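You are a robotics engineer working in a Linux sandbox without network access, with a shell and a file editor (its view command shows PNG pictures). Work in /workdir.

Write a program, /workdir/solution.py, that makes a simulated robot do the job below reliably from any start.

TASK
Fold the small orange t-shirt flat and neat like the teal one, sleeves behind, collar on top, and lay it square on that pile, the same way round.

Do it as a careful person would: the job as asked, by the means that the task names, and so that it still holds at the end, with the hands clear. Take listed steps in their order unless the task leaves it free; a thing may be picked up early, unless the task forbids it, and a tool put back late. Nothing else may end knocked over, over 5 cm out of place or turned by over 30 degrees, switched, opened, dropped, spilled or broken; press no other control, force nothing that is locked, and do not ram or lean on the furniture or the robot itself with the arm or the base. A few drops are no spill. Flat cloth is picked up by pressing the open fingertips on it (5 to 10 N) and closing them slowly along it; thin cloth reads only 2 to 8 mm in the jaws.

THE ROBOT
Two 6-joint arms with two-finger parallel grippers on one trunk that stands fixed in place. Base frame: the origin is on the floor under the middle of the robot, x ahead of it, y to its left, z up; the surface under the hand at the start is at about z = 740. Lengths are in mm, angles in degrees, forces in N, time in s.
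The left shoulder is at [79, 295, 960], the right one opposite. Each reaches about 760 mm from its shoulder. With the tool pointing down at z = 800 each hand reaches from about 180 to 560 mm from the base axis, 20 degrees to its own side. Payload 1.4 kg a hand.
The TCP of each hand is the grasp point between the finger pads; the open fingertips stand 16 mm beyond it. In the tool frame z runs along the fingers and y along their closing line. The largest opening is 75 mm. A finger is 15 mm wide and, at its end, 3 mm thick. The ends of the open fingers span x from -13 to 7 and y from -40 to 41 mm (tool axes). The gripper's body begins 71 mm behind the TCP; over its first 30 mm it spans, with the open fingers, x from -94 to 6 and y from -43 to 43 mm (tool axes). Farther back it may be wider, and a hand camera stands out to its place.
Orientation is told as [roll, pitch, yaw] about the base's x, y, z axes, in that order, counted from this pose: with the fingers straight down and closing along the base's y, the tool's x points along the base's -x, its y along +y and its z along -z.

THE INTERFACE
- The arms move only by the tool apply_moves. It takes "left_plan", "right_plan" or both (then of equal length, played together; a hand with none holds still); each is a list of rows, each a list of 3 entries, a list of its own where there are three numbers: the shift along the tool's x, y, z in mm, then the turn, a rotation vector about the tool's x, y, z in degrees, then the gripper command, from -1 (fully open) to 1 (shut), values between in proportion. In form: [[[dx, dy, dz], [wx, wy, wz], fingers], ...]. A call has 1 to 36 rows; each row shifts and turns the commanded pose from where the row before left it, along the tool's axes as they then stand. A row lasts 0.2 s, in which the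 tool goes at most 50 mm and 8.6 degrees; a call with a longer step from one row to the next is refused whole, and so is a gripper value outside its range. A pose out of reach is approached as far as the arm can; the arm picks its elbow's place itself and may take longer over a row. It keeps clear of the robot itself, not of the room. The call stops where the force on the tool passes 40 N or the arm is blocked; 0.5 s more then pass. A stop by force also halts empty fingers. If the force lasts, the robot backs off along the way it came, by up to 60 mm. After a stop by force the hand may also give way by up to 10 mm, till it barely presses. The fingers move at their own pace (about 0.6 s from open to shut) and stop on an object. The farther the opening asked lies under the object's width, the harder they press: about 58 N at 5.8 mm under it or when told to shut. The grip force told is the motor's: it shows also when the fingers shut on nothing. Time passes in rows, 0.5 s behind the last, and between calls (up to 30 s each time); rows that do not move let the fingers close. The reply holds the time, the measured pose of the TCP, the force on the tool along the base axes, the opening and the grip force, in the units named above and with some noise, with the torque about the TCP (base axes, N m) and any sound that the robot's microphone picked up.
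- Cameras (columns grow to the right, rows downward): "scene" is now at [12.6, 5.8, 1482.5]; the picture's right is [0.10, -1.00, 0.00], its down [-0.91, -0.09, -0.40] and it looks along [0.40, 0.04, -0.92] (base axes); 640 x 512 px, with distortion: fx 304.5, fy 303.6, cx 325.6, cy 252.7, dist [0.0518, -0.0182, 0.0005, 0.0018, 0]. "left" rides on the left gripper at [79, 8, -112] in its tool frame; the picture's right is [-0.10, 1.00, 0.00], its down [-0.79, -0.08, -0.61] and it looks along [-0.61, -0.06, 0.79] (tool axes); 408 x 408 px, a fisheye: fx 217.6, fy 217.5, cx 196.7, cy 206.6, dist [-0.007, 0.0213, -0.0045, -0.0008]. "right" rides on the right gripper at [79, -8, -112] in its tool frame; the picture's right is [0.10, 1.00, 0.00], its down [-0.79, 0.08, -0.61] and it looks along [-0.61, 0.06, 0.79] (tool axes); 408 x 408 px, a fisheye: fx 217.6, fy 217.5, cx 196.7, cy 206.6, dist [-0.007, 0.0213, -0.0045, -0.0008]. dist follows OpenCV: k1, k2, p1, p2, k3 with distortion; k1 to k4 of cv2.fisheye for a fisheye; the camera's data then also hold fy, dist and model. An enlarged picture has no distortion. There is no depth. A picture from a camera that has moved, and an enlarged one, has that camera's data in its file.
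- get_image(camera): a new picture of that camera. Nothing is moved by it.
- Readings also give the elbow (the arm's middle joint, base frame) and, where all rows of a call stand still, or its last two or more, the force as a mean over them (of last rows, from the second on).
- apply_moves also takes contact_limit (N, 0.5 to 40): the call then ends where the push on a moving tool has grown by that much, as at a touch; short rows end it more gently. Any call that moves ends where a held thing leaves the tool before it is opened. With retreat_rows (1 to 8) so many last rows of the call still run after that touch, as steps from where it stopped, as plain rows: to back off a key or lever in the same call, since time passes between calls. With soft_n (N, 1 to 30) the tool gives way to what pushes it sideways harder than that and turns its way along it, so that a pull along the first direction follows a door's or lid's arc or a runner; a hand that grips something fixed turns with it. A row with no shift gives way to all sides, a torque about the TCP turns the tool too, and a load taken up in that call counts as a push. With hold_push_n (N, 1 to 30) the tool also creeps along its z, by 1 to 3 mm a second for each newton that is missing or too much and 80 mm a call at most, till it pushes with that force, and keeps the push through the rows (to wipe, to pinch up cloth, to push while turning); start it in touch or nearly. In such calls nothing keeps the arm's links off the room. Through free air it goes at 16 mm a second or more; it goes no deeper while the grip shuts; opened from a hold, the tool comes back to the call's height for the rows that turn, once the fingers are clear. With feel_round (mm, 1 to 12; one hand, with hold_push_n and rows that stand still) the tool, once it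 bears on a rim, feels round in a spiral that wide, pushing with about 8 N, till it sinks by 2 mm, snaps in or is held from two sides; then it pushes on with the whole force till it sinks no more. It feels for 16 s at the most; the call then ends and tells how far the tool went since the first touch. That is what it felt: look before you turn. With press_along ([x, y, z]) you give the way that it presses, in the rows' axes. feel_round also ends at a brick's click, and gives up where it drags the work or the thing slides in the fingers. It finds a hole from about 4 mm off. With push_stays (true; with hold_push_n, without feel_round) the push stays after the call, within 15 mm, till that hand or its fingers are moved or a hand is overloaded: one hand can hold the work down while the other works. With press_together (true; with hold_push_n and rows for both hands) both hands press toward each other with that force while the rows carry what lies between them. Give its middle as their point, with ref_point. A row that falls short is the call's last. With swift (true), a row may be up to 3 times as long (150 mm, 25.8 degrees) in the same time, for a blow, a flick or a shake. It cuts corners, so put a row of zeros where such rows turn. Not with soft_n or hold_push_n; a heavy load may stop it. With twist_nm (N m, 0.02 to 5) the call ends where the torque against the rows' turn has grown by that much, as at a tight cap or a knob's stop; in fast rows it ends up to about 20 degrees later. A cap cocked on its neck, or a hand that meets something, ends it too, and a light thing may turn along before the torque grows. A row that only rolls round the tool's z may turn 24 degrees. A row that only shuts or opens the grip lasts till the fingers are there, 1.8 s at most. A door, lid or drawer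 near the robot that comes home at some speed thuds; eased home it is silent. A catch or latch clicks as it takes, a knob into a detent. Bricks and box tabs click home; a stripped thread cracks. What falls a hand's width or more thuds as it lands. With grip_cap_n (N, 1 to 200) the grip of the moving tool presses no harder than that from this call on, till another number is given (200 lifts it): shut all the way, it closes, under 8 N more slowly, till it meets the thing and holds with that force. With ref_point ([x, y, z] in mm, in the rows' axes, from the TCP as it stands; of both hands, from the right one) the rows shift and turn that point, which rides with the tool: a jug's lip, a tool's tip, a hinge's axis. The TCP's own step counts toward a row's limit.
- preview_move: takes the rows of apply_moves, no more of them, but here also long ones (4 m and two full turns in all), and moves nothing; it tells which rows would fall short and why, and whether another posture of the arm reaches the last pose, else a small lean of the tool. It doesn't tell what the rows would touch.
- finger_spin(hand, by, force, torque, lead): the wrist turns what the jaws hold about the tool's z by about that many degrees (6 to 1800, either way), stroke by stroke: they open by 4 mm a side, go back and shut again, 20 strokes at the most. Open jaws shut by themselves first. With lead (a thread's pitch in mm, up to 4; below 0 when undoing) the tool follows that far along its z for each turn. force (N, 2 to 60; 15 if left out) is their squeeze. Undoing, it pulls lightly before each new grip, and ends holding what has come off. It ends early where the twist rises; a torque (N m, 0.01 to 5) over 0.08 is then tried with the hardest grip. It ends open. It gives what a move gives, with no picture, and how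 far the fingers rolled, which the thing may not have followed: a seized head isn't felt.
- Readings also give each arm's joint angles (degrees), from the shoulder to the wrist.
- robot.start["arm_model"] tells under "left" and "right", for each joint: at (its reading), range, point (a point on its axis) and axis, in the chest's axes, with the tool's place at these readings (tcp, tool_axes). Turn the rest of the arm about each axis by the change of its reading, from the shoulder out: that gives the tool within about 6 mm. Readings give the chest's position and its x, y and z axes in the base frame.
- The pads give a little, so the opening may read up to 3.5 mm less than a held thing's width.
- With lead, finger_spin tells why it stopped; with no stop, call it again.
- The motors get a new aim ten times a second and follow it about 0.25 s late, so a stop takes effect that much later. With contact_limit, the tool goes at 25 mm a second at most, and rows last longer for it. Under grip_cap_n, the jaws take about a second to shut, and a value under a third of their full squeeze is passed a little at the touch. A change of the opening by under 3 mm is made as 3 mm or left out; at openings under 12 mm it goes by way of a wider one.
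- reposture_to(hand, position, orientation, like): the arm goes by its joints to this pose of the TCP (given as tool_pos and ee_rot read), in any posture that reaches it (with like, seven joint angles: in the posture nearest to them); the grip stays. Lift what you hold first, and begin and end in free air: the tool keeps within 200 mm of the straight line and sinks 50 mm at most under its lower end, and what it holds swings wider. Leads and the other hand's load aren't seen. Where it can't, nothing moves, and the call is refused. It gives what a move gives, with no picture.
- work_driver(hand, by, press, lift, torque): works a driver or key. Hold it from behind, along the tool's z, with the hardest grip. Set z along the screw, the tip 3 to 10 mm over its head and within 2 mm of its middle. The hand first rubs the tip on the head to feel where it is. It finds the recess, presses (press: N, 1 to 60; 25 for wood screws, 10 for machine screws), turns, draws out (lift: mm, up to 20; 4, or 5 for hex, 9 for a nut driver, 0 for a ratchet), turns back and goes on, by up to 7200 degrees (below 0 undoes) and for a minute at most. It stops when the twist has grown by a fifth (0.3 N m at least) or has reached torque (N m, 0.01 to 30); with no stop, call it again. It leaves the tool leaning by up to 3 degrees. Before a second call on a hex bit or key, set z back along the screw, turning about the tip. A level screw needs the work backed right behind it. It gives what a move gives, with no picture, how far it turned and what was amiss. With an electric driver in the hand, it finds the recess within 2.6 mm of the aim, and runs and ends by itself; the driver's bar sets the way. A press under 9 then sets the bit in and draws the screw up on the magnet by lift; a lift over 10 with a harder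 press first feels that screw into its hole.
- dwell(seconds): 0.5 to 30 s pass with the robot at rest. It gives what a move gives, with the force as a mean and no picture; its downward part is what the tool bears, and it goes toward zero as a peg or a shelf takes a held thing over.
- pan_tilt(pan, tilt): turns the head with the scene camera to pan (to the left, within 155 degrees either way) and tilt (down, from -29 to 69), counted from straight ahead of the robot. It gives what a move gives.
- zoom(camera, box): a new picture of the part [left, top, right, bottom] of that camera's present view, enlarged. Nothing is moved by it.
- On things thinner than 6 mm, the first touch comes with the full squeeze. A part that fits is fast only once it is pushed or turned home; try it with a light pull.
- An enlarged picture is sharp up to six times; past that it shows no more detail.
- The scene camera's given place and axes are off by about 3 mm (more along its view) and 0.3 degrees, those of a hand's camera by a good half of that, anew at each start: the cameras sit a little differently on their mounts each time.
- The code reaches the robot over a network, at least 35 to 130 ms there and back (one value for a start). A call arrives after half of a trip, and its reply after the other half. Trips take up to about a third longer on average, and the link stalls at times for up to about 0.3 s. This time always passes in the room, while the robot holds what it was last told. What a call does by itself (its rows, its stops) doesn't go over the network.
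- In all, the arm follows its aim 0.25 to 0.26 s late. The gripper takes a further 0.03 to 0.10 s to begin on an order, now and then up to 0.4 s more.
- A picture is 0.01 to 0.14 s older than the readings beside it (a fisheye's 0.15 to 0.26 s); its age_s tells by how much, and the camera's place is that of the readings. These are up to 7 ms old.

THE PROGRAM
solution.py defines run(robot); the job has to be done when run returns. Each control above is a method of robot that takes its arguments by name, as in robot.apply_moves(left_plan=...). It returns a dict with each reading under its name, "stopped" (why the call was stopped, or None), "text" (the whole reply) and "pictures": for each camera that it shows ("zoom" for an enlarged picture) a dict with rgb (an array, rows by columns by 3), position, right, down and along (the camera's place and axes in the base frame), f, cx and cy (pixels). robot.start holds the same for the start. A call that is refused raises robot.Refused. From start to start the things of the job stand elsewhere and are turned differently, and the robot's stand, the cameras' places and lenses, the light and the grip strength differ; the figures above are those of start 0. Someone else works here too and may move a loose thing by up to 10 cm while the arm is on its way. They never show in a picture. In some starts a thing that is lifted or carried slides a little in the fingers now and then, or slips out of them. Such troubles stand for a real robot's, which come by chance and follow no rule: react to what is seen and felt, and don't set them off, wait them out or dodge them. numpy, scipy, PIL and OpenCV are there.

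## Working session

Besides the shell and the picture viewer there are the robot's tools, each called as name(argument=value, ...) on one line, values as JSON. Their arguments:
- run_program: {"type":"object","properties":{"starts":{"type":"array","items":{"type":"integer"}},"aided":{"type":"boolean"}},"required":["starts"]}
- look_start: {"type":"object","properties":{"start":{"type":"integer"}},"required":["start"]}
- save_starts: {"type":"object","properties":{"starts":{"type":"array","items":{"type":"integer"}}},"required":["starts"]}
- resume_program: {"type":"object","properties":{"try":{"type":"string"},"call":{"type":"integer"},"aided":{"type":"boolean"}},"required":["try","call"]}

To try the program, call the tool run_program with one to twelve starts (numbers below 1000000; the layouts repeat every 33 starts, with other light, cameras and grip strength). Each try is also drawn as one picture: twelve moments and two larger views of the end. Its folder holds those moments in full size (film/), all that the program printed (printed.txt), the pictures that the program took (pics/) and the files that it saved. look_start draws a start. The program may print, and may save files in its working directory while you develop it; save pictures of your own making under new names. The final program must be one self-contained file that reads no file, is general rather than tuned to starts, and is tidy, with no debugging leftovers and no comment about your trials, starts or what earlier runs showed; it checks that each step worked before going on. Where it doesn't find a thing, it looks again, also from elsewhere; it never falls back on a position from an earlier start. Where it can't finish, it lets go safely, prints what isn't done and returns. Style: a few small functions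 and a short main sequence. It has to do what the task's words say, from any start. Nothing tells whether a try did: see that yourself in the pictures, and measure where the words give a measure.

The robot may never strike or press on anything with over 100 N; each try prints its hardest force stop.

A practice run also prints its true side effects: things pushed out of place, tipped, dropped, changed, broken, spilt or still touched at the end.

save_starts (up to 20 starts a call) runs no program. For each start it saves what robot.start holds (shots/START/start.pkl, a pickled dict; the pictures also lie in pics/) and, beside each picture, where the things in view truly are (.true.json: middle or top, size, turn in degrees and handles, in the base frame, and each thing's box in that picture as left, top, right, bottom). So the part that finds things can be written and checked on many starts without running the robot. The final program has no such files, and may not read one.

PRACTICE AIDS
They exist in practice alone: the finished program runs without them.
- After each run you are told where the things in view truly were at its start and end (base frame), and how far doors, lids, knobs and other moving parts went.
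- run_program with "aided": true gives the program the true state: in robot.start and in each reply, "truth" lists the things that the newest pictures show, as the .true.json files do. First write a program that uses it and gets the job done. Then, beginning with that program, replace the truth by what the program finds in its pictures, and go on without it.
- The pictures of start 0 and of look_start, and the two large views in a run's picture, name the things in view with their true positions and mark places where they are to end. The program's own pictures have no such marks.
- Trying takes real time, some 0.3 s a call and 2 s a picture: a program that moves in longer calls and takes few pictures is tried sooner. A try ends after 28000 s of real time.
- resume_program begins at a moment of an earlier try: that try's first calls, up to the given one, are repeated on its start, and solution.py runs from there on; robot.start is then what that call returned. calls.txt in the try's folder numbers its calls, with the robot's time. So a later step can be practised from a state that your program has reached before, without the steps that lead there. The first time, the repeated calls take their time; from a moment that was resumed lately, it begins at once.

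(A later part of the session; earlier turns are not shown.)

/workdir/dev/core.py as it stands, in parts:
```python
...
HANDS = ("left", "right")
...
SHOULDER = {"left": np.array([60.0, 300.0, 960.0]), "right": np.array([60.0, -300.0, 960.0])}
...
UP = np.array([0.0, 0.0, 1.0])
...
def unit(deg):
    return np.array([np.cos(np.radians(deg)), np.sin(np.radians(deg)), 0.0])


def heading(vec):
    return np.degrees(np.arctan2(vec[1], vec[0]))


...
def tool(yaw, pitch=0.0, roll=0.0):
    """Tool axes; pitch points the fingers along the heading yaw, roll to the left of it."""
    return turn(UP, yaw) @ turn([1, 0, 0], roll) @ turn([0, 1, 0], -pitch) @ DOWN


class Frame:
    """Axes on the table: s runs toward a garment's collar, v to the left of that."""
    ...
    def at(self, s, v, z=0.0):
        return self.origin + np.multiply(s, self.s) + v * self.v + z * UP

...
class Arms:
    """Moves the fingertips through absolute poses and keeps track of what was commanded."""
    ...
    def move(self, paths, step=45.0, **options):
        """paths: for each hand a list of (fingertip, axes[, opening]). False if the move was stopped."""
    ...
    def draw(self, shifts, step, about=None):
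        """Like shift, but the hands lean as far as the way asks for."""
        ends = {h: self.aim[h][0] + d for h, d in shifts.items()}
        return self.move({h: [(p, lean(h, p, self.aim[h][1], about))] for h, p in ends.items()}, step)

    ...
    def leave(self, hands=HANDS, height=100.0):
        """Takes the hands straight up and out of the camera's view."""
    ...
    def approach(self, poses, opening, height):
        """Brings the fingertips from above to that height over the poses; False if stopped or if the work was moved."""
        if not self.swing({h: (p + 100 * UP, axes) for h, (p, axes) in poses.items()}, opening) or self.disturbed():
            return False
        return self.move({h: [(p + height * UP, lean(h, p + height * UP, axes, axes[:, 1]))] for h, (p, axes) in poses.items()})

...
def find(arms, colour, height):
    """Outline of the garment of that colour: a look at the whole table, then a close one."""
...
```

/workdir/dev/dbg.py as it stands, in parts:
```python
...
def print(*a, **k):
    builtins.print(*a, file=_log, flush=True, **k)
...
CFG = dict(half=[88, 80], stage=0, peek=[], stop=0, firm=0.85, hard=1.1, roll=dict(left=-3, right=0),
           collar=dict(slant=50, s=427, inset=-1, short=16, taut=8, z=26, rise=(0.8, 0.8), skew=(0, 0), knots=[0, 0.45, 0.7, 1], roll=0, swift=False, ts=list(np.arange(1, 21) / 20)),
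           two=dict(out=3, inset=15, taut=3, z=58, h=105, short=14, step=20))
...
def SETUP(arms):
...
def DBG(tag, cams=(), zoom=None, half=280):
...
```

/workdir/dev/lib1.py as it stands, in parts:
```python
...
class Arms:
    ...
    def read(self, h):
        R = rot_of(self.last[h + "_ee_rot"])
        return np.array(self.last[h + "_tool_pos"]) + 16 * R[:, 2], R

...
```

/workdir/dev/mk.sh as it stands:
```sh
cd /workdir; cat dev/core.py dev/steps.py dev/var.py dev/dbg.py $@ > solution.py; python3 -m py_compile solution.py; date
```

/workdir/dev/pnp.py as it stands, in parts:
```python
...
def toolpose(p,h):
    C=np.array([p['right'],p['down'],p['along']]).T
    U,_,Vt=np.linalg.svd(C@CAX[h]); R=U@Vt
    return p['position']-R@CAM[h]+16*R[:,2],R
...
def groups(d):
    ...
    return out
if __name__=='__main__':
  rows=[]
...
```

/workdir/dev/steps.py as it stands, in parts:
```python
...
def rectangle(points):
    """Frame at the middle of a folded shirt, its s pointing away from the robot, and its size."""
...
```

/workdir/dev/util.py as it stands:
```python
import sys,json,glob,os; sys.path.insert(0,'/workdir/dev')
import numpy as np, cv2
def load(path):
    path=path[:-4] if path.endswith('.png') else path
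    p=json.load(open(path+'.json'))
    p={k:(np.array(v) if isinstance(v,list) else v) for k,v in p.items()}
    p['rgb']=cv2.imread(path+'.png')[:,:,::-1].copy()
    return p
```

View /workdir/dev/a.png

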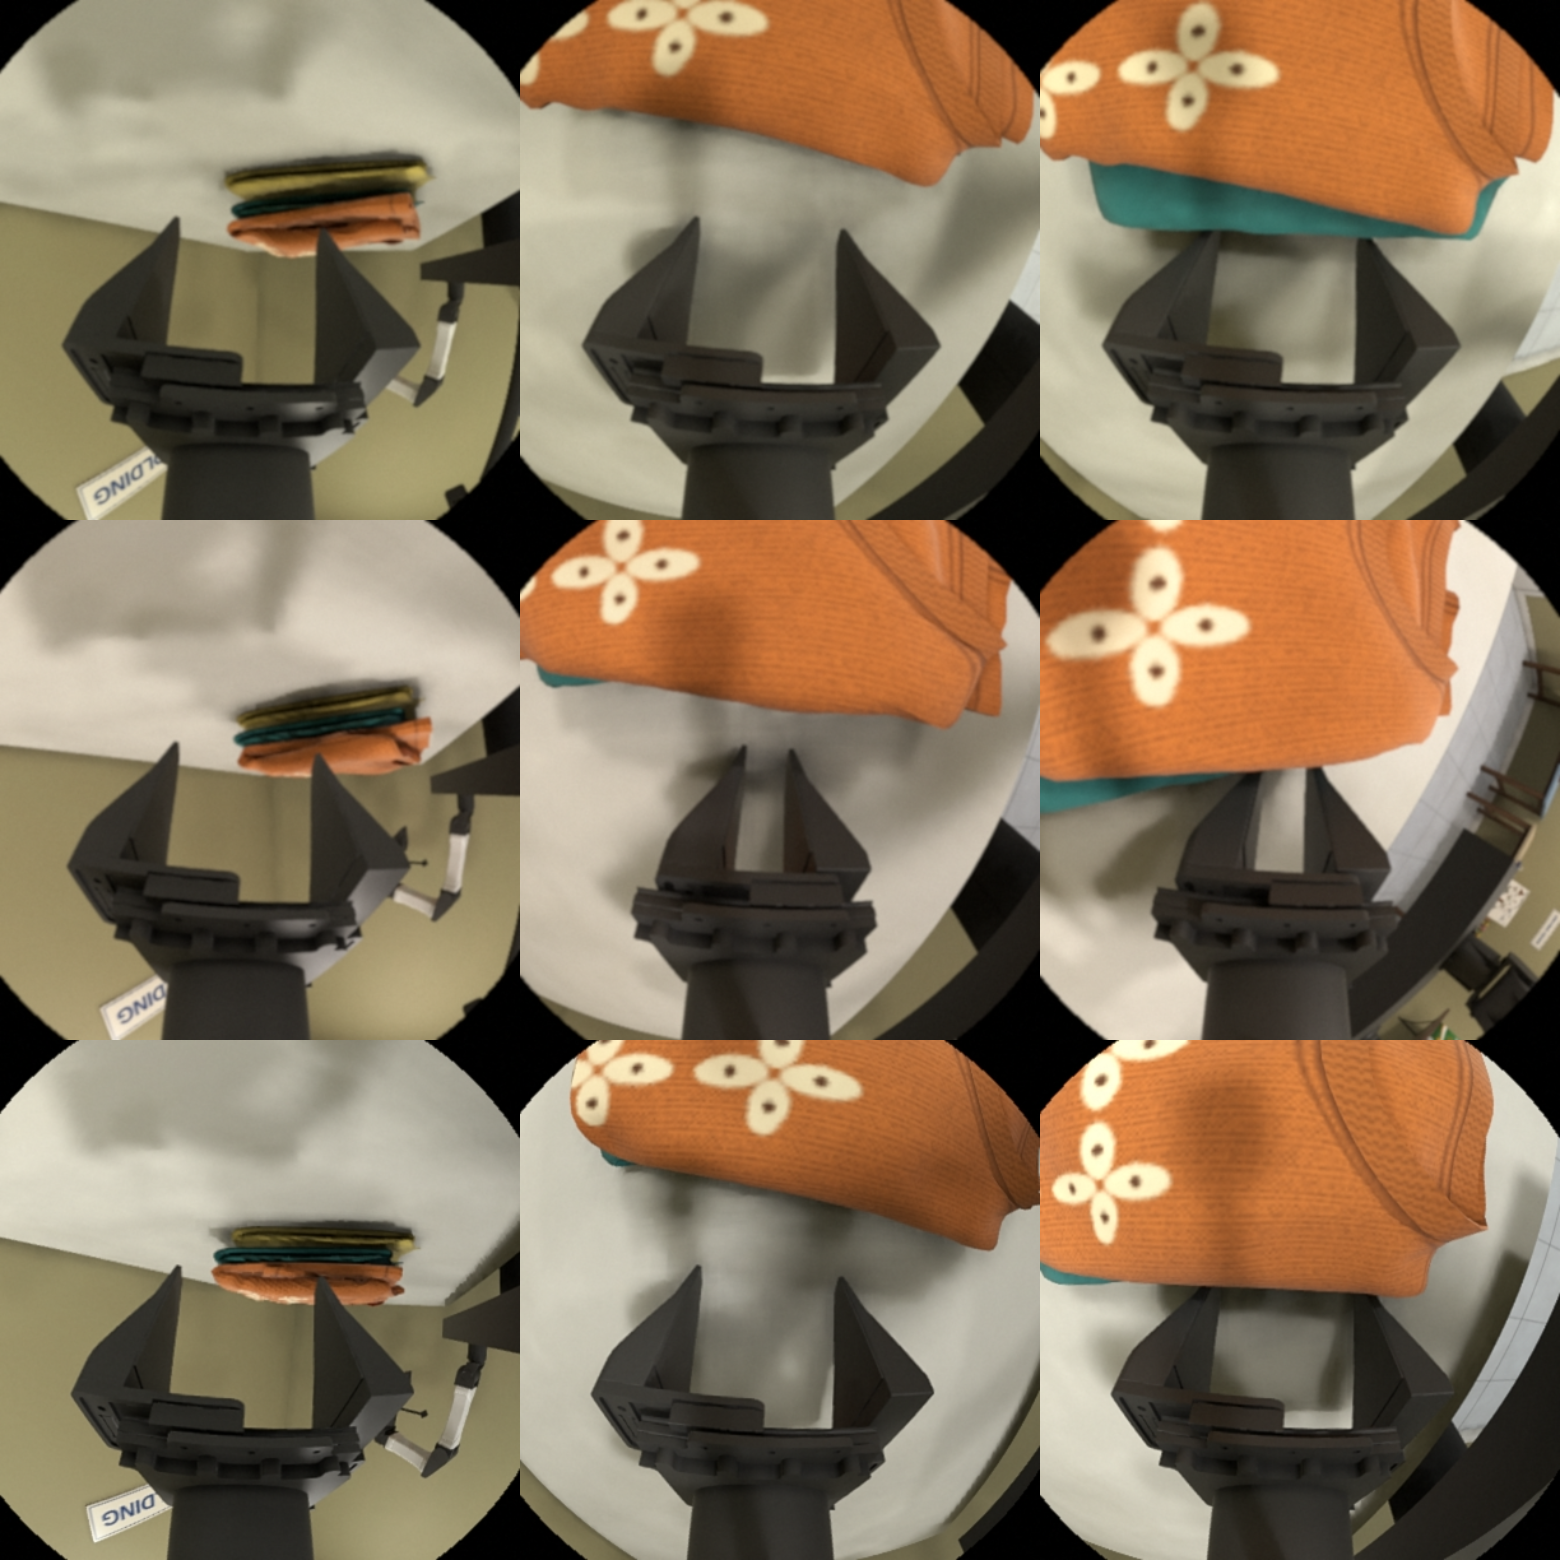

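```bash
cd /workdir/dev; cat > t9.py <<'EOF'
from pnp import *
rows=pickle.load(open('pnp.pkl','rb'))
import collections
T=collections.defaultdict(list)
for r in rows:
    if r['inl']<0.93 or r['run'] not in('046','051'): continue
    tip,R=toolpose(load(r['f']),r['h'])
    wrist=tip-182.4*R[:,2]-43.7*R[:,0]-SHOULDER[r['h']]
    out,side=unit(heading(wrist)),unit(heading(wrist)+90)
    x=r['x']
    T[r['run'],int(r['st']),r['h']].append('s%d[p%5.1f r%5.1f z%5.1f|%3.0f %3.0f]'%(r['side'],x[:3]@side,x[:3]@out,x[2],x[3:5]@out[:2],x[3:5]@side[:2]))
for k in sorted(T): print(k[1],k[2][0],' '.join(T[k][:5]))
EOF
python3 t9.py;  awk '/side 1 right/,/side 2 left/' pnp.txt | awk '{print $4,$6}' | tr '\n' ';'; echo; awk '/side 2 right/,0' pnp.txt | awk '{print $4,$6}' | tr '\n' ';'
```

```text
66 l s1[p -1.8 r  0.5 z  0.3|  3  -8] s2[p -0.7 r -2.1 z -0.4| -6   1]
66 r s1[p  0.2 r  7.7 z -1.2|-10  -3]
68 l s1[p  1.0 r  2.6 z -2.2|  9   9] s2[p  1.8 r -1.3 z -3.6| -4  -2]
68 r s1[p -1.2 r -2.7 z -4.9| -6  -0] s2[p -5.3 r  1.6 z -5.6| -8   3]
71 l s1[p -0.3 r  1.0 z  0.9| -4   5] s2[p  0.8 r -1.6 z -1.3| -3  -2]
71 r s1[p -3.6 r -2.1 z -1.8| -1  11]
72 l s1[p  0.5 r  1.9 z  1.7| -3  -0] s2[p  3.1 r -3.1 z  1.1| -2   9]
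72 r s1[p -1.6 r -0.1 z -1.0| -3   1] s2[p -2.9 r -0.1 z -1.1| -1   5]
77 l s1[p -1.0 r -0.1 z  2.6|  1 -10] s2[p  0.3 r -3.1 z  1.7|  0  -1]
77 r s1[p  1.0 r -0.2 z -4.1|-12 -10] s2[p -0.4 r  1.8 z -4.2|-13  -6]
79 l s1[p  1.5 r  5.3 z  0.5|  5  10] s2[p  2.7 r  0.6 z -1.4|  1   8]
79 r s1[p -0.6 r -3.1 z -1.2|  1  -3] s2[p -0.6 r  0.8 z  0.3|  5  -2]
80 l s1[p  0.0 r  3.5 z  5.0| -6  -2] s2[p  2.0 r -2.5 z  3.0| -4   2]
80 r s2[p -0.9 r -0.3 z -1.2| -6  -1]
84 l s1[p -2.3 r  0.6 z  1.7|  7  -1] s2[p -0.6 r -2.1 z  1.3| 11   8]
84 r s1[p -2.2 r  0.2 z -0.9|  2   2] s2[p -3.4 r  0.4 z -1.3|  3  -1]
87 l s1[p  4.0 r  1.7 z -0.8|  3  13] s2[p  4.3 r -0.9 z -1.4| -3  -2]
87 r s2[p -3.2 r  0.1 z -1.3|  2   1]
90 l s1[p  0.7 r  1.9 z  1.4| -3   6] s2[p  2.0 r -1.1 z -0.3| -4  -2]
90 r s1[p  0.5 r  4.4 z  1.6| -2  -0] s2[p -1.2 r  1.6 z  1.1|  2  -1]
91 l s1[p -3.1 r -2.5 z  1.5|  9  -9]
91 r s1[p  2.8 r -1.4 z -3.4| -8 -15] s1[p -1.4 r 11.5 z -2.0| -1  -3] s2[p -1.5 r  1.3 z -4.4| -4 -12]
98 l s1[p  2.4 r  0.7 z  3.7| -9  10] s2[p  4.6 r -4.3 z  1.2| -3   9]
98 r s1[p -2.2 r -6.6 z -2.1|  0   1] s2[p -2.2 r -3.1 z -0.7|  6   0] s2[p -2.9 r -2.8 z -1.6|  3   1]
137 l s1[p -0.5 r  1.4 z  0.6|  4   4] s2[p -2.2 r -0.9 z -0.5|  3   1]
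137 r s1[p -2.7 r -1.9 z -1.3|  5  -0] s2[p -6.0 r -1.6 z -2.7|  4   4]
138 l s1[p  0.7 r  0.4 z  2.7| -4   4] s1[p  1.9 r -2.0 z  1.5| -5   6] s1[p  0.8 r  0.5 z  1.9| -5   3] s2[p  3.1 r -3.5 z  1.2| -3   8]
138 r s2[p -3.7 r -0.6 z -1.2|  5  13]
140 l s1[p -1.2 r -1.1 z -1.1|  8  -5] s2[p -0.1 r -4.0 z -2.6|  1  -2] s2[p  0.3 r -3.0 z -3.3| -1  -4] s2[p  0.2 r -2.8 z -1.6| -3   1]
140 r s1[p  0.6 r -3.6 z -0.4| -1  -8]
144 l s1[p  0.7 r  3.0 z  0.5| -1   9] s2[p  1.9 r -1.1 z -1.0| -2   5]
144 r s1[p -1.0 r -4.2 z -2.8| -7   4] s2[p -1.8 r  1.0 z -1.6| -3   0]
145 l s1[p  3.0 r  2.4 z -0.3|  5   0] s2[p  2.6 r -0.8 z -1.6| -0  -1]
147 l s1[p  0.8 r  3.5 z  2.7| -1  12] s2[p  2.7 r -0.9 z  0.9|  4   9]
147 r s1[p -2.3 r  1.5 z -0.9|  3   2] s2[p -3.9 r  1.2 z -1.1|  9   4]
149 l s1[p -3.2 r  0.6 z -0.3|  4  -6] s2[p -2.0 r -0.9 z -1.8| -5  -1] s2[p -2.0 r -0.4 z -2.2| -7  -1] s2[p -1.8 r -1.0 z -2.0| -4  -2]
149 r s1[p -0.4 r  0.3 z -1.5| -7   2] s2[p  0.9 r -1.1 z -0.2| -8   4] s2[p-15.6 r  1.1 z -9.2|-57  24] s2[p  1.2 r -0.9 z -0.3| -7   3]
152 l s1[p -0.7 r -0.8 z  2.5|  1  -9] s2[p -3.6 r -1.5 z  2.2| -7  -1] s2[p  0.4 r -3.8 z  1.4| -1   5]
152 r s1[p -1.3 r  3.7 z -0.9| -4  -5] s2[p  1.2 r -1.2 z  0.5| -3  -3] s2[p  1.8 r -1.2 z  0.9| -1  -4] s2[p  1.3 r -1.0 z  0.5| -2  -1]
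156 l s1[p  0.9 r  2.4 z  1.2| -2   1] s2[p  2.5 r -2.0 z -0.6| -2  -6]
156 r s2[p -1.1 r  1.7 z  0.8| -5  -1]
157 l s1[p -2.8 r -2.2 z  0.8| -2 -12] s1[p -2.2 r -1.9 z  0.2| -4  -5] s1[p -2.7 r -1.7 z  0.3| -4 -12] s2[p -3.9 r -2.0 z -1.3| -2  -3] s2[p -4.1 r -2.1 z -0.1| -7  -2]
157 r s1[p -0.2 r  8.9 z -1.7|-13  -4] s1[p  2.2 r -0.6 z -2.4|-11  -5] s2[p  2.3 r -0.2 z -2.5|-10  -4] s2[p  1.6 r -0.3 z -2.9|-13  -5]
164 l s1[p  2.6 r  0.9 z  3.0|-11   4] s1[p  1.2 r  2.7 z  2.9|-13   3] s1[p  4.6 r -3.6 z  1.4|-13   4] s2[p  5.0 r -5.1 z  0.2| -6   2]
164 r s1[p -1.5 r -0.3 z -0.6| -5  -3] s1[p -0.6 r  3.1 z -0.3| -1  -3] s1[p -1.4 r -5.2 z -2.3| -4  -2] s2[p -2.2 r -2.6 z -1.4| -2  -3]
right outer;3.8 -3.4;3.4 -3.2;3.7 -3.1;3.1 -3.1;2.2 -3.0;2.2 -2.8;3.8 -2.7;3.4 -2.5;3.6 -1.8;3.6 -1.6;2.6 -1.5;3.5 -1.1;2.8 -0.7;3.5 -0.5;3.6 -0.2;3.4 0.2;3.4 0.4;3.8 0.4;3.5 0.5;3.2 0.7;2.7 0.8;3.7 1.1;2.7 1.6;2.2 1.6;3.5 1.6;3.6 1.8;3.4 1.9;3.5 1.9;2.2 1.9;3.8 1.9;3.6 2.0;3.4 2.1;3.1 2.1;1.4 2.1;3.5 2.1;3.8 2.2;2.5 2.2;3.7 2.2;3.5 2.3;2.2 2.3;3.5 2.3;3.5 2.4;3.5 2.5;3.7 2.6;2.8 3.0;2.1 3.0;3.2 3.3;2.2 3.7;1.9 3.7;2.1 3.8;3.5 3.8;3.5 4.0;3.5 4.4;2.3 4.8;3.5 4.9;2.4 5.1;3.6 5.3;3.6 5.4;2.6 5.6;3.7 6.0;3.5 6.5;2.1 6.7;3.8 7.7;2.0 8.6;left outer;
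right outer;3.4 -17.0;3.6 -15.6;3.4 -13.9;3.5 -13.0;2.0 -13.0;2.0 -11.4;3.0 -9.6;3.5 -9.2;1.9 -9.1;3.5 -8.2;2.0 -8.0;3.5 -7.9;3.7 -7.2;3.6 -6.7;3.4 -6.4;3.7 -6.3;3.5 -5.5;3.8 -5.0;2.0 -4.8;3.5 -4.5;3.6 -4.5;3.6 -4.4;3.1 -4.4;3.0 -4.4;3.6 -4.2;3.4 -4.2;3.8 -4.2;3.4 -4.1;3.4 -4.0;3.7 -4.0;3.5 -4.0;3.6 -3.9;3.3 -3.9;3.5 -3.8;3.5 -3.6;3.4 -3.4;3.6 -3.3;3.5 -3.3;3.6 -2.9;3.8 -2.9;3.7 -2.2;3.6 -1.9;3.5 -1.8;1.6 -1.7;2.1 -1.7;3.9 -1.6;3.5 -1.6;3.5 -1.6;3.5 -1.6;3.5 -1.3;3.9 -1.2;3.6 -1.0;3.7 -0.9;3.8 -0.8;3.6 -0.8;0.0 -0.5;3.6 -0.3;3.7 -0.2;3.3 -0.2;3.0 -0.2;3.9 -0.1;3.4 -0.0;1.5 0.2;3.6 0.3;3.9 0.5;2.0 0.9;3.5 1.0;3.7 1.4;3.7 1.6;3.5 1.9;2.1 2.6;2.0 3.0;3.7 4.2;2.1 5.2;2.2 5.3;3.1 5.8;
```

```bash
cd /workdir/dev; cat > pin3.py <<'EOF'
import sys,glob,re
for run in sys.argv[1].split(','):
  for d in sorted(glob.glob(f'/workdir/runs/{run}_start*'),key=lambda d:int(d.split('start')[-1])):
    st=1; out=[]
    for l in open(d+'/log.txt'):
        if l.startswith('lifted'): out.append('%s%s'%('?abCK'[min(st,4)],'/'.join(re.findall(r'w([\d.]+)',l))))
        if l.startswith('over'): st+=1
        if l.startswith('  stopped'): out.append('STOP')
        if l.startswith('packet'): out.append(re.sub(r'[ .]+',' ',l[l.rindex('['):].strip()))
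        if l.startswith('LAID'): out.append(re.sub(r' +',' ',l.strip()).replace('. ',' ').replace('.]',']'))
        if l.startswith('Not'): out.append('NOT')
    print(run,d.split('start')[-1].rjust(4),' '.join(o for o in out if len(sys.argv)<3 or o[0] not in sys.argv[2]))
EOF
python3 pin3.py 043,046,051 ab
```

```text
043   33 C2.6/3.1 [223 184 ] K2.1/4.2 LAID [4 2] 1.0 [223 190] [-109 -92] [114 96]
043   35 C2.9/2.6 [232 184 ] K5.5/4.4 LAID [-5 -2] -0.6 [221 208] [-115 -103] [106 106]
043   38 STOP C3.2/2.8 STOP [233 196 ] K6.0/4.5 LAID [-15 3] -3.5 [250 208] [-138 -98] [111 111]
043   39 C3.1/3.1 [223 185 ] K3.1/5.0 LAID [3 8] -4.4 [226 195] [-109 -86] [119 114]
043   44 C1.9/3.4 [233 198 ] K0.0/5.3 [231 201 ] K2.3/5.3 LAID [ 5 -9] 5.2 [234 215] [-112 -117] [121 95]
043   47 C2.8/2.8 [231 182 ] K4.4/4.3 LAID [1 2] -0.9 [227 187] [-112 -91] [115 97]
043   49 C3.0/2.3 [220 211 ] K1.9/5.5 LAID [ 2 -18] 4.7 [219 201] [-114 -120] [109 80]
043   51 C3.6/3.4 [238 192 ] K2.4/4.8 LAID [ 1 -6] 2.5 [225 202] [-110 -107] [112 93]
043   54 C3.1/2.6 [226 181 ] K6.6/2.6 LAID [1 6] -5.2 [223 203] [-114 -95] [118 116]
043   57 STOP STOP STOP STOP STOP STOP STOP C2.0/0.0 STOP STOP C2.6/0.0 STOP STOP STOP STOP STOP STOP STOP STOP STOP STOP C2.0/0.0 STOP STOP STOP STOP STOP STOP STOP STOP STOP STOP STOP STOP STOP STOP STOP STOP STOP STOP STOP STOP C2.0/0.0 NOT
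043   58 STOP STOP STOP STOP STOP STOP STOP STOP STOP STOP STOP STOP STOP STOP STOP STOP STOP STOP STOP STOP STOP STOP STOP STOP STOP STOP STOP STOP STOP C0.0/0.0 STOP STOP STOP STOP STOP STOP STOP STOP STOP STOP STOP STOP STOP STOP STOP STOP STOP STOP STOP STOP STOP STOP STOP STOP STOP STOP STOP STOP STOP C0.4/0.7 STOP STOP STOP STOP STOP STOP STOP STOP STOP STOP STOP STOP STOP STOP STOP STOP STOP STOP STOP STOP STOP STOP STOP STOP STOP STOP STOP STOP C0.1/0.0 STOP STOP STOP STOP STOP STOP STOP STOP STOP STOP STOP STOP STOP STOP STOP STOP C2.7/0.7 NOT
043   65 C2.9/2.2 [226 219 ] K4.8/4.0 LAID [ 4 -5] 0.9 [225 224] [-109 -113] [116 110]
046   66 C3.4/1.9 [222 168 ] K5.6/4.3 LAID [-9 17] -7.0 [243 173] [-134 -70] [117 114]
046   68 C3.4/1.8 [227 170 ] K3.4/1.9 LAID [-14 -1] -6.2 [258 238] [-143 -107] [118 131]
046   71 C2.0/1.7 [225 168 ] K4.9/3.5 LAID [-9 4] -4.3 [265 179] [-143 -82] [127 103]
046   72 C2.9/1.6 [223 181 ] K4.3/3.8 STOP NOT
046   77 C3.0/2.6 [224 167 ] K5.0/6.3 LAID [ 3 -6] 2.4 [247 199] [-119 -105] [129 92]
046   79 C3.1/3.1 [227 193 ] K2.0/5.1 LAID [ -1 -10] 2.6 [228 205] [-114 -111] [110 92]
046   80 C2.6/2.9 [219 165 ] K1.3/0.0 [222 164 ] K2.6/1.9 LAID [-13 3] -0.7 [258 229] [-143 -111] [116 117] NOT
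046   84 C2.8/2.5 [223 167 ] K4.5/5.0 LAID [ -3 -10] 1.2 [254 197] [-129 -109] [123 88]
046   87 C4.0/0.0 C5.0/2.3 [234 167 ] K5.3/4.0 LAID [-9 15] -8.3 [234 187] [-129 -82] [111 121]
046   90 C3.2/0.0 C3.2/2.2 [220 176 ] K2.0/4.3 LAID [-16 1] 2.1 [239 190] [-138 -96] [105 96]
046   91 C1.8/2.0 STOP [227 174 ] K2.6/3.2 LAID [-8 5] -1.9 [287 234] [-151 -108] [138 126] NOT
046   98 NOT
051  137 C3.1/2.6 [229 190 ] K3.9/4.9 LAID [1 5] -1.7 [228 203] [-112 -98] [112 104]
051  138 C3.5/2.7 [232 178 ] K1.9/3.8 LAID [-7 1] 0.0 [229 196] [-122 -99] [107 97]
051  140 C1.4/3.1 [220 180 ] K5.2/4.2 LAID [-6 5] -0.5 [221 194] [-116 -91] [105 103]
051  142 NOT
051  144 C3.2/2.9 [231 187 ] K0.0/4.1 [225 190 ] K2.0/2.3 LAID [-6 -7] 0.6 [230 201] [-121 -108] [108 94]
051  145 C3.2/2.2 [229 189 ] K2.0/6.0 LAID [-3 3] -1.4 [225 203] [-114 -97] [109 107]
051  147 C3.7/2.4 NOT
051  149 C3.1/2.4 [220 188 ] K3.1/4.4 LAID [-8 -1] 1.0 [221 192] [-118 -96] [104 95]
051  152 C0.6/2.7 C1.9/0.0 C2.9/2.1 [223 190 ] K3.8/4.6 LAID [ 8 12] -5.9 [222 199] [-109 -82] [125 123]
051  156 C3.1/1.8 STOP STOP K3.1/2.3 [218 197 ] K3.9/4.4 LAID [-4 8] -0.7 [230 224] [-118 -107] [111 117]
051  157 C1.7/3.4 [241 228 ] K0.0/5.8 [242 230 ] K0.0/5.8 [241 231 ] K0.0/5.4 [241 231 ] K0.0/2.7 NOT
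051  164 C2.6/2.9 STOP [228 179 ] K2.0/5.5 LAID [-5 -9] 5.6 [227 190] [-125 -108] [110 84]
```

```bash
cd /workdir/dev; tail -22 ../runs/051_start156/calls.txt; cat > exp_push.py <<'EOF'

def TRUTH(arms, tag):
    r = arms.robot.get_image(camera="right")
    print(tag, " | ".join("%s %s %s" % (t["name"].split()[1], np.round(t["middle"], 1), t.get("turn", t.get("turned", ""))) if isinstance(t, dict) and "middle" in t else str(t)[:200] for t in r["truth"]))
def run(robot):
    arms = Arms(robot); SETUP(arms)
    print(robot.start.get("truth"))
    arms.drifts = [np.array([3.3, 2.0])]
    pile, size = rectangle(find(arms, "orange", 60))
    V = CFG["push"]
    F = Frame(pile.origin, pile.angle - 90)
    axes = tool(F.angle + 180, V["tilt"])
    arms.approach({"right": (F.at(-140, 0, 3), axes)}, 75, 0)
    TRUTH(arms, "beside")
    for d in V["ds"]:
        p = F.at(-95 + d, 0, V.get("z", 8))
        arms.move({"right": [(p, axes)]}, step=V["step"], **V["opt"])
        DBG("p%d" % d); TRUTH(arms, "")
    arms.draw({"right": -35 * F.s + 15 * UP}, 15)
    arms.leave(["right"], 150)
    print(rectangle(find(arms, "orange", 60))[1])
EOF
cat > var.py <<'EOF'

VAR = {"run52": dict(push=dict(tilt=-15, ds=[0, 20, 60, 120, 180, 250], step=15, opt=dict(contact_limit=18))),
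       "run53": dict(push=dict(tilt=-15, ds=[0, 250], step=15, opt={})),
       "run54": dict(push=dict(tilt=-35, ds=[0, 120, 250], step=15, opt=dict(contact_limit=18))),
      }
EOF
bash mk.sh dev/exp_push.py; python3 -c "
import json,glob
print(open(glob.glob('/workdir/shots/*/pics/000_scene.true.json')[0]).read()[:1500])"
```

```text
198 268.4 s apply_moves
199 268.5 s get_image
200 270.1 s apply_moves
201 274.7 s apply_moves
202 278.6 s apply_moves
203 279.5 s apply_moves
204 279.6 s get_image
205 281.2 s apply_moves
206 285.0 s apply_moves
207 285.0 s get_image
208 285.1 s zoom
209 289.9 s apply_moves
210 289.9 s get_image
211 291.2 s apply_moves
212 291.2 s get_image
213 304.0 s apply_moves
214 304.1 s get_image
215 305.2 s apply_moves
216 307.0 s apply_moves
217 311.7 s apply_moves
218 311.8 s get_image
219 311.9 s zoom
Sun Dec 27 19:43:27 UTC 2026
{"time_s": 0.0, "things": [{"name": "small orange t-shirt", "centre": [489.0, 5.0, 742.0], "corners": [[377.0, -249.0, 743.0], [723.0, -159.0, 742.0], [718.0, 174.0, 742.0], [371.0, 255.0, 743.0]], "top_z": 748.0, "own_corners": [[718.0, 174.0, 742.0], [723.0, -159.0, 742.0], [377.0, -249.0, 743.0], [371.0, 255.0, 743.0]], "lies_open": 1.0, "neck": [286.0, 2.0, 742.0], "box": [230, 181, 398, 307]}, {"name": "folded teal t-shirt", "centre": [383.0, -424.0, 771.0], "size": [189.0, 229.0, 21.0], "yaw": 115.0, "tilt": 0, "foot_top_z": [761.0, 782.0], "box": [411, 217, 501, 294]}, {"name": "folded yellow t-shirt", "centre": [370.0, -419.0, 750.0], "size": [189.0, 229.0, 21.0], "yaw": 113.0, "tilt": 0, "foot_top_z": [738.0, 762.0], "box": [409, 242, 497, 299]}]}
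```

```bash
cd /workdir/dev; python3 - <<'EOF'
s=open('exp_push.py').read()
i=s.index('    print(tag, " | "'); j=s.index('def run')
s=s[:i]+'''    T = r["truth"]; T = T["things"] if isinstance(T, dict) else T
    print(tag, " | ".join("%s %s yaw %s tilt %s z %s" % (t["name"].split()[1], t["centre"], t.get("yaw"), t.get("tilt"), t.get("foot_top_z", t.get("top_z"))) for t in T))
'''+s[j:]
s=s.replace('    print(robot.start.get("truth"))\n','')
open('exp_push.py','w').write(s)
EOF
bash mk.sh dev/exp_push.py
```

```text
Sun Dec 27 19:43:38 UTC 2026
```

resume_program(try="051_start156", call=206, aided=true)

```text
start 156: the program crashed; ended at 285 s after 0 calls; force stops 0; side effects: child pile was pushed out of place; picture: runs/052_start156/film.png
truly, at the start (base frame, mm): small orange t-shirt middle [487.0, -34.0, 742.0], its own corners (two of the hem, then the upper outer ends) [[698.0, 158.0, 742.0], [736.0, -173.0, 742.0], [401.0, -298.0, 743.0], [344.0, 204.0, 743.0]], the middle of its top edge [285.0, -57.0, 742.0], 100% lying open; folded teal t-shirt middle [428.0, -560.0, 771.0], turned 85.0 degrees; folded yellow t-shirt middle [418.0, -547.0, 750.0], turned 83.0 degrees
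truly, at the end (base frame, mm): small orange t-shirt middle [439.0, -300.0, 795.0], its own corners (two of the hem, then the upper outer ends) [[340.0, -373.0, 792.0], [322.0, -302.0, 796.0], [434.0, -288.0, 803.0], [469.0, -340.0, 791.0]], the middle of its top edge [339.0, -283.0, 792.0], 29% lying open
Traceback (most recent call last):
  File "solution.py", line 759, in run
    arms = Arms(robot); SETUP(arms)
                        ~~~~~^^^^^^
  File "solution.py", line 717, in SETUP
    if isinstance(x, dict): CFG[k].update(x)
                            ~~~^^^
KeyError: 'push'
```

resume_program(try="051_start156", call=206, aided=true)

```text
start 156: the program crashed; ended at 285 s after 0 calls; force stops 0; side effects: child pile was pushed out of place; picture: runs/053_start156/film.png
truly, at the start (base frame, mm): small orange t-shirt middle [487.0, -34.0, 742.0], its own corners (two of the hem, then the upper outer ends) [[698.0, 158.0, 742.0], [736.0, -173.0, 742.0], [401.0, -298.0, 743.0], [344.0, 204.0, 743.0]], the middle of its top edge [285.0, -57.0, 742.0], 100% lying open; folded teal t-shirt middle [428.0, -560.0, 771.0], turned 85.0 degrees; folded yellow t-shirt middle [418.0, -547.0, 750.0], turned 83.0 degrees
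truly, at the end (base frame, mm): small orange t-shirt middle [439.0, -300.0, 795.0], its own corners (two of the hem, then the upper outer ends) [[340.0, -373.0, 792.0], [322.0, -302.0, 796.0], [434.0, -288.0, 803.0], [469.0, -340.0, 791.0]], the middle of its top edge [339.0, -283.0, 792.0], 29% lying open
Traceback (most recent call last):
  File "solution.py", line 759, in run
    arms = Arms(robot); SETUP(arms)
                        ~~~~~^^^^^^
  File "solution.py", line 717, in SETUP
    if isinstance(x, dict): CFG[k].update(x)
                            ~~~^^^
KeyError: 'push'
```

resume_program(try="051_start156", call=206, aided=true)

```text
start 156: the program crashed; ended at 285 s after 0 calls; force stops 0; side effects: child pile was pushed out of place; picture: runs/054_start156/film.png
truly, at the start (base frame, mm): small orange t-shirt middle [487.0, -34.0, 742.0], its own corners (two of the hem, then the upper outer ends) [[698.0, 158.0, 742.0], [736.0, -173.0, 742.0], [401.0, -298.0, 743.0], [344.0, 204.0, 743.0]], the middle of its top edge [285.0, -57.0, 742.0], 100% lying open; folded teal t-shirt middle [428.0, -560.0, 771.0], turned 85.0 degrees; folded yellow t-shirt middle [418.0, -547.0, 750.0], turned 83.0 degrees
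truly, at the end (base frame, mm): small orange t-shirt middle [439.0, -300.0, 795.0], its own corners (two of the hem, then the upper outer ends) [[340.0, -373.0, 792.0], [322.0, -302.0, 796.0], [434.0, -288.0, 803.0], [469.0, -340.0, 791.0]], the middle of its top edge [339.0, -283.0, 792.0], 29% lying open
Traceback (most recent call last):
  File "solution.py", line 759, in run
    arms = Arms(robot); SETUP(arms)
                        ~~~~~^^^^^^
  File "solution.py", line 717, in SETUP
    if isinstance(x, dict): CFG[k].update(x)
                            ~~~^^^
KeyError: 'push'
```

```bash
cd /workdir/runs; for r in 052 053 054; do cat ${r}_*/log.txt | sed -E 's/ +/ /g; s/\.0//g' | cut -c1-230; done
```

```text
{'push': {'tilt': -15, 'ds': [0, 20, 60, 120, 180, 250], 'step': 15, 'opt': {'contact_limit': 18}}}
{'push': {'tilt': -15, 'ds': [0, 250], 'step': 15, 'opt': {}}}
{'push': {'tilt': -35, 'ds': [0, 120, 250], 'step': 15, 'opt': {'contact_limit': 18}}}
```

```bash
cd /workdir/dev; sed -i 's/if isinstance(x, dict): CFG\[k\].update(x)/if isinstance(x, dict): CFG.setdefault(k, {}).update(x)/' dbg.py; sed -i 's/run52/run55/; s/run53/run56/; s/run54/run57/' var.py; bash mk.sh dev/exp_push.py
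```

```text
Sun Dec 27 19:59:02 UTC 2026
```

resume_program(try="051_start156", call=206, aided=true)

```text
start 156: the program ran to its end; ended at 315 s after 23 calls; force stops 0; side effects: none; picture: runs/055_start156/film.png
truly, at the start (base frame, mm): small orange t-shirt middle [487.0, -34.0, 742.0], its own corners (two of the hem, then the upper outer ends) [[698.0, 158.0, 742.0], [736.0, -173.0, 742.0], [401.0, -298.0, 743.0], [344.0, 204.0, 743.0]], the middle of its top edge [285.0, -57.0, 742.0], 100% lying open; folded teal t-shirt middle [428.0, -560.0, 771.0], turned 85.0 degrees; folded yellow t-shirt middle [418.0, -547.0, 750.0], turned 83.0 degrees
truly, at the end (base frame, mm): small orange t-shirt middle [457.0, -557.0, 793.0], its own corners (two of the hem, then the upper outer ends) [[367.0, -644.0, 792.0], [341.0, -573.0, 795.0], [450.0, -546.0, 802.0], [492.0, -597.0, 790.0]], the middle of its top edge [357.0, -549.0, 792.0], 28% lying open; folded teal t-shirt middle [439.0, -536.0, 771.0], turned 102.0 degrees; folded yellow t-shirt middle [426.0, -542.0, 750.0], turned 98.0 degrees
```

```bash
cd /workdir/runs; for r in 055; do cat ${r}_*/log.txt | sed -E 's/ +/ /g; s/\.0//g' | cut -c1-230; done
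```

```text
{'push': {'tilt': -15, 'ds': [0, 20, 60, 120, 180, 250], 'step': 15, 'opt': {'contact_limit': 18}}}
beside orange [439, -300, 795] yaw None tilt None z 821 | teal [428, -300, 771] yaw 96 tilt 0 z [761, 782] | yellow [420, -327, 750] yaw 89 tilt 0 z [738, 762]
p0 t=294/12 | r [ 415 -191 746] e[ 2 6 -2] F[1 3 1] w74.9
 orange [439, -300, 795] yaw None tilt None z 821 | teal [428, -300, 771] yaw 96 tilt 0 z [761, 782] | yellow [420, -327, 750] yaw 89 tilt 0 z [738, 762]
p20 t=295/19 | r [ 416 -209 746] e[ 1 7 -2] F[1 3 1] w74.9
 orange [441, -305, 795] yaw None tilt None z 821 | teal [430, -305, 771] yaw 98 tilt 0 z [761, 782] | yellow [420, -331, 750] yaw 90 tilt 0 z [738, 762]
p60 t=297/32 | r [ 422 -246 746] e[ 4 10 -2] F[1 3 2] w74.9
 orange [451, -343, 794] yaw None tilt None z 821 | teal [437, -341, 771] yaw 99 tilt 0 z [761, 782] | yellow [425, -352, 750] yaw 90 tilt 0 z [738, 762]
p120 t=300/49 | r [ 426 -306 745] e[ 2 10 -3] F[0 3 2] w74.9
 orange [458, -410, 794] yaw None tilt None z 821 | teal [441, -400, 771] yaw 102 tilt 0 z [761, 782] | yellow [428, -409, 750] yaw 94 tilt 0 z [738, 762]
p180 t=303/69 | r [ 430 -372 746] e[ 1 4 -2] F[2 1 0] w74.9
 orange [460, -484, 794] yaw None tilt None z 820 | yellow [428, -474, 750] yaw 98 tilt 0 z [738, 762] | teal [441, -468, 771] yaw 102 tilt 0 z [761, 782]
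p250 t=307/93 | r [ 431 -442 746] e[-4 3 -2] F[-3 1 0] w74.9
 orange [457, -557, 793] yaw None tilt None z 820 | teal [439, -536, 771] yaw 102 tilt 0 z [761, 782] | yellow [426, -542, 750] yaw 98 tilt 0 z [738, 762]
[2312455193 224.67099832]
```

resume_program(try="051_start156", call=206, aided=true)

```text
start 156: the program ran to its end; ended at 303 s after 16 calls; force stops 1, the hardest at 40 N; side effects: child pile was pushed out of place; picture: runs/056_start156/film.png
truly, at the start (base frame, mm): small orange t-shirt middle [487.0, -34.0, 742.0], its own corners (two of the hem, then the upper outer ends) [[698.0, 158.0, 742.0], [736.0, -173.0, 742.0], [401.0, -298.0, 743.0], [344.0, 204.0, 743.0]], the middle of its top edge [285.0, -57.0, 742.0], 100% lying open; folded teal t-shirt middle [428.0, -560.0, 771.0], turned 85.0 degrees; folded yellow t-shirt middle [418.0, -547.0, 750.0], turned 83.0 degrees
truly, at the end (base frame, mm): small orange t-shirt middle [453.0, -381.0, 794.0], its own corners (two of the hem, then the upper outer ends) [[361.0, -464.0, 793.0], [337.0, -394.0, 796.0], [447.0, -369.0, 803.0], [487.0, -420.0, 791.0]], the middle of its top edge [352.0, -373.0, 792.0], 29% lying open; folded teal t-shirt middle [440.0, -379.0, 771.0], turned 101.0 degrees; folded yellow t-shirt middle [425.0, -388.0, 750.0], turned 93.0 degrees
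```

resume_program(try="051_start156", call=206, aided=true)

```text
start 156: the program ran to its end; ended at 311 s after 18 calls; force stops 0; side effects: child pile was pushed out of place; picture: runs/057_start156/film.png
truly, at the start (base frame, mm): small orange t-shirt middle [487.0, -34.0, 742.0], its own corners (two of the hem, then the upper outer ends) [[698.0, 158.0, 742.0], [736.0, -173.0, 742.0], [401.0, -298.0, 743.0], [344.0, 204.0, 743.0]], the middle of its top edge [285.0, -57.0, 742.0], 100% lying open; folded teal t-shirt middle [428.0, -560.0, 771.0], turned 85.0 degrees; folded yellow t-shirt middle [418.0, -547.0, 750.0], turned 83.0 degrees
truly, at the end (base frame, mm): small orange t-shirt middle [451.0, -423.0, 794.0], its own corners (two of the hem, then the upper outer ends) [[355.0, -501.0, 792.0], [334.0, -430.0, 796.0], [446.0, -410.0, 803.0], [483.0, -462.0, 791.0]], the middle of its top edge [351.0, -409.0, 792.0], 28% lying open; folded teal t-shirt middle [438.0, -406.0, 771.0], turned 101.0 degrees; folded yellow t-shirt middle [425.0, -421.0, 750.0], turned 96.0 degrees
```

```bash
cd /workdir/runs; for r in 056 057; do cat ${r}_*/log.txt | sed -E 's/ +/ /g; s/\.0//g; s/ yaw None tilt None//; s/ z \[[0-9, ]+\]//g' | cut -c1-230; done
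```

```text
{'push': {'tilt': -15, 'ds': [0, 250], 'step': 15, 'opt': {}}}
beside orange [439, -300, 795] z 821 | teal [428, -300, 771] yaw 96 tilt 0 | yellow [420, -327, 750] yaw 89 tilt 0
p0 t=293/11 | r [ 415 -192 746] e[ 2 5 -2] F[1 2 0] w74.9
 orange [439, -300, 795] z 821 | teal [428, -300, 771] yaw 96 tilt 0 | yellow [420, -327, 750] yaw 89 tilt 0
 stopped: stopped in row 9 (right hand): the force on the tool passed its limit at 40 N (the readings are from after the stop); th []
p250 t=295/25 | r [ 425 -282 745] e[0 0 0] F[0 0 0] w74.9
 orange [453, -381, 794] z 821 | teal [440, -379, 771] yaw 101 tilt 0 | yellow [425, -388, 750] yaw 93 tilt 0
[228.68861984 220.89164967]
{'push': {'tilt': -35, 'ds': [0, 120, 250], 'step': 15, 'opt': {'contact_limit': 18}}}
beside orange [439, -300, 795] z 821 | teal [428, -300, 771] yaw 96 tilt 0 | yellow [420, -327, 750] yaw 89 tilt 0
p0 t=294/10 | r [ 415 -186 749] e[ 2 11 1] F[1 2 0] w74.9
 orange [439, -300, 795] z 821 | teal [428, -300, 771] yaw 96 tilt 0 | yellow [420, -327, 750] yaw 89 tilt 0
 stopped: stopped in row 2 (right hand): the force on the tool changed by as much as was asked; the commanded pose now lies on the []
p120 t=295/17 | r [ 419 -201 750] e[0 0 0] F[ 1 -1 1] w74.9
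 orange [439, -300, 795] z 821 | teal [428, -300, 771] yaw 96 tilt 0 | yellow [420, -327, 750] yaw 89 tilt 0
 stopped: stopped in row 10 (right hand): the force on the tool changed by as much as was asked; the commanded pose now lies on th []
p250 t=302/52 | r [ 432 -311 749] e[0 0 0] F[-2 -1 1] w74.9
 orange [451, -423, 794] z 821 | teal [438, -406, 771] yaw 101 tilt 0 | yellow [425, -421, 750] yaw 96 tilt 0
[228.25530112 216.64119186]
```

```bash
cd /workdir/dev; cat > var.py <<'EOF'

VAR = {"run58": dict(push=dict(tilt=0, ds=[0, 60, 250], step=15, opt=dict(contact_limit=18))),
       "run59": dict(push=dict(tilt=0, ds=[0, 60, 250], step=12, opt={})),
       "run60": dict(push=dict(tilt=10, ds=[0, 60, 250], step=12, opt={})),
      }
EOF
bash mk.sh dev/exp_push.py
```

```text
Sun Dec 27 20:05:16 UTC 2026
```

resume_program(try="051_start156", call=206, aided=true)

```text
start 156: the program ran to its end; ended at 312 s after 17 calls; force stops 0; side effects: none; picture: runs/058_start156/film.png
truly, at the start (base frame, mm): small orange t-shirt middle [487.0, -34.0, 742.0], its own corners (two of the hem, then the upper outer ends) [[698.0, 158.0, 742.0], [736.0, -173.0, 742.0], [401.0, -298.0, 743.0], [344.0, 204.0, 743.0]], the middle of its top edge [285.0, -57.0, 742.0], 100% lying open; folded teal t-shirt middle [428.0, -560.0, 771.0], turned 85.0 degrees; folded yellow t-shirt middle [418.0, -547.0, 750.0], turned 83.0 degrees
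truly, at the end (base frame, mm): small orange t-shirt middle [491.0, -554.0, 793.0], its own corners (two of the hem, then the upper outer ends) [[418.0, -656.0, 787.0], [380.0, -592.0, 794.0], [481.0, -545.0, 802.0], [532.0, -587.0, 790.0]], the middle of its top edge [390.0, -561.0, 792.0], 29% lying open; folded teal t-shirt middle [464.0, -539.0, 771.0], turned 105.0 degrees; folded yellow t-shirt middle [450.0, -539.0, 750.0], turned 98.0 degrees
```

resume_program(try="051_start156", call=206, aided=true)

```text
start 156: the program ran to its end; ended at 306 s after 17 calls; force stops 0; side effects: none; picture: runs/059_start156/film.png
truly, at the start (base frame, mm): small orange t-shirt middle [487.0, -34.0, 742.0], its own corners (two of the hem, then the upper outer ends) [[698.0, 158.0, 742.0], [736.0, -173.0, 742.0], [401.0, -298.0, 743.0], [344.0, 204.0, 743.0]], the middle of its top edge [285.0, -57.0, 742.0], 100% lying open; folded teal t-shirt middle [428.0, -560.0, 771.0], turned 85.0 degrees; folded yellow t-shirt middle [418.0, -547.0, 750.0], turned 83.0 degrees
truly, at the end (base frame, mm): small orange t-shirt middle [480.0, -546.0, 794.0], its own corners (two of the hem, then the upper outer ends) [[397.0, -638.0, 793.0], [366.0, -571.0, 796.0], [472.0, -535.0, 803.0], [517.0, -581.0, 791.0]], the middle of its top edge [379.0, -549.0, 792.0], 29% lying open; folded teal t-shirt middle [464.0, -538.0, 771.0], turned 105.0 degrees; folded yellow t-shirt middle [449.0, -539.0, 750.0], turned 98.0 degrees
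```

resume_program(try="051_start156", call=206, aided=true)

```text
start 156: the program ran to its end; ended at 306 s after 17 calls; force stops 0; side effects: none; picture: runs/060_start156/film.png
truly, at the start (base frame, mm): small orange t-shirt middle [487.0, -34.0, 742.0], its own corners (two of the hem, then the upper outer ends) [[698.0, 158.0, 742.0], [736.0, -173.0, 742.0], [401.0, -298.0, 743.0], [344.0, 204.0, 743.0]], the middle of its top edge [285.0, -57.0, 742.0], 100% lying open; folded teal t-shirt middle [428.0, -560.0, 771.0], turned 85.0 degrees; folded yellow t-shirt middle [418.0, -547.0, 750.0], turned 83.0 degrees
truly, at the end (base frame, mm): small orange t-shirt middle [480.0, -549.0, 794.0], its own corners (two of the hem, then the upper outer ends) [[396.0, -640.0, 792.0], [365.0, -573.0, 796.0], [472.0, -538.0, 803.0], [517.0, -583.0, 791.0]], the middle of its top edge [379.0, -551.0, 792.0], 29% lying open; folded teal t-shirt middle [465.0, -541.0, 771.0], turned 104.0 degrees; folded yellow t-shirt middle [449.0, -538.0, 750.0], turned 98.0 degrees
```

```bash
cd /workdir/runs; for r in 058 059 060; do cat ${r}_*/log.txt | sed -E 's/ +/ /g; s/\.0//g; s/ yaw None tilt None//; s/ z \[[0-9, ]+\]//g' | cut -c1-230; done
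```

```text
{'push': {'tilt': 0, 'ds': [0, 60, 250], 'step': 15, 'opt': {'contact_limit': 18}}}
beside orange [439, -300, 795] z 821 | teal [428, -300, 771] yaw 96 tilt 0 | yellow [420, -327, 750] yaw 89 tilt 0
p0 t=294/15 | r [ 412 -195 744] e[-1 2 -4] F[ 2 1 -1] w74.9
 orange [439, -300, 795] z 822 | teal [428, -300, 771] yaw 96 tilt 0 | yellow [420, -327, 750] yaw 89 tilt 0
p60 t=297/37 | r [ 417 -251 744] e[-1 6 -4] F[ 1 2 -1] w74.9
 orange [453, -354, 794] z 821 | teal [438, -351, 771] yaw 100 tilt 0 | yellow [425, -360, 750] yaw 90 tilt 0
p250 t=305/88 | r [ 432 -442 749] e[-2 4 1] F[-1 1 1] w74.9
 orange [491, -554, 793] z 820 | yellow [450, -539, 750] yaw 98 tilt 0 | teal [464, -539, 771] yaw 105 tilt 0
[232.6870743 231.6671601]
{'push': {'tilt': 0, 'ds': [0, 60, 250], 'step': 12, 'opt': {}}}
beside orange [439, -300, 795] z 821 | teal [428, -300, 771] yaw 96 tilt 0 | yellow [420, -327, 750] yaw 89 tilt 0
p0 t=293/13 | r [ 412 -194 744] e[-1 3 -4] F[ 0 0 -1] w74.9
 orange [439, -300, 795] z 821 | teal [428, -300, 771] yaw 96 tilt 0 | yellow [420, -327, 750] yaw 89 tilt 0
p60 t=294/26 | r [ 417 -251 744] e[-1 6 -4] F[ 2 2 -1] w74.9
 orange [453, -353, 794] z 821 | teal [439, -351, 771] yaw 100 tilt 0 | yellow [424, -354, 750] yaw 90 tilt 0
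p250 t=298/52 | r [ 432 -442 749] e[-2 4 1] F[-1 2 1] w74.9
 orange [480, -546, 794] z 821 | yellow [449, -539, 750] yaw 98 tilt 0 | teal [464, -538, 771] yaw 105 tilt 0
[230.35326045 224.94498255]
{'push': {'tilt': 10, 'ds': [0, 60, 250], 'step': 12, 'opt': {}}}
beside orange [439, -300, 795] z 821 | teal [428, -300, 771] yaw 96 tilt 0 | yellow [420, -327, 750] yaw 89 tilt 0
p0 t=293/15 | r [ 412 -194 744] e[-1 2 -4] F[ 1 1 -1] w74.9
 orange [441, -304, 795] z 821 | teal [430, -303, 771] yaw 97 tilt 0 | yellow [420, -329, 750] yaw 90 tilt 0
p60 t=294/28 | r [ 419 -253 745] e[ 1 3 -3] F[2 2 0] w74.9
 orange [454, -361, 795] z 821 | yellow [425, -358, 750] yaw 91 tilt 0 | teal [441, -359, 771] yaw 100 tilt 0
p250 t=298/55 | r [ 432 -441 751] e[-3 5 3] F[-1 2 2] w74.9
 orange [480, -549, 794] z 821 | yellow [449, -538, 750] yaw 98 tilt 0 | teal [465, -541, 771] yaw 104 tilt 0
[229.96712968 223.60797989]
```

```bash
cd /workdir/dev; cat > t10.py <<'EOF'
from pnp import *
def events(d):
    L=open(d+'/log.txt').read().split('\n'); ev=[]; side=1
    for l in L:
        if l.startswith('lifted'): ev.append((side,re.findall(r'w([\d.]+)',l)))
        if l.startswith('over'): side+=1
    return list(zip(ev,groups(d)))
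if __name__=='__main__':
  T=[]
  for s in sys.argv[3].split(','):
    for (side,w),(z,cur) in events(f'/workdir/runs/{sys.argv[1]}_start{s}'):
        if side==int(sys.argv[2]):
            for h,x in zip(HANDS,w):
                im=cv2.imread(cur[h])[20:320,50:350].copy()[::-1,::-1].copy(); cv2.putText(im,f'{s} {h} {x}',(3,14),0,0.5,(255,0,0),1,cv2.LINE_AA); T.append(im)
  while len(T)%6: T.append(T[0]*0)
  cv2.imwrite(sys.argv[4]+'.png',np.vstack([np.hstack(T[i:i+6]) for i in range(0,len(T),6)]))
EOF
python3 t10.py 051 3 137,138,140,152,156,149 a; python3 t10.py 051 4 137,138,140,144,145,156,149,164 b
```

```text
(no output)
```

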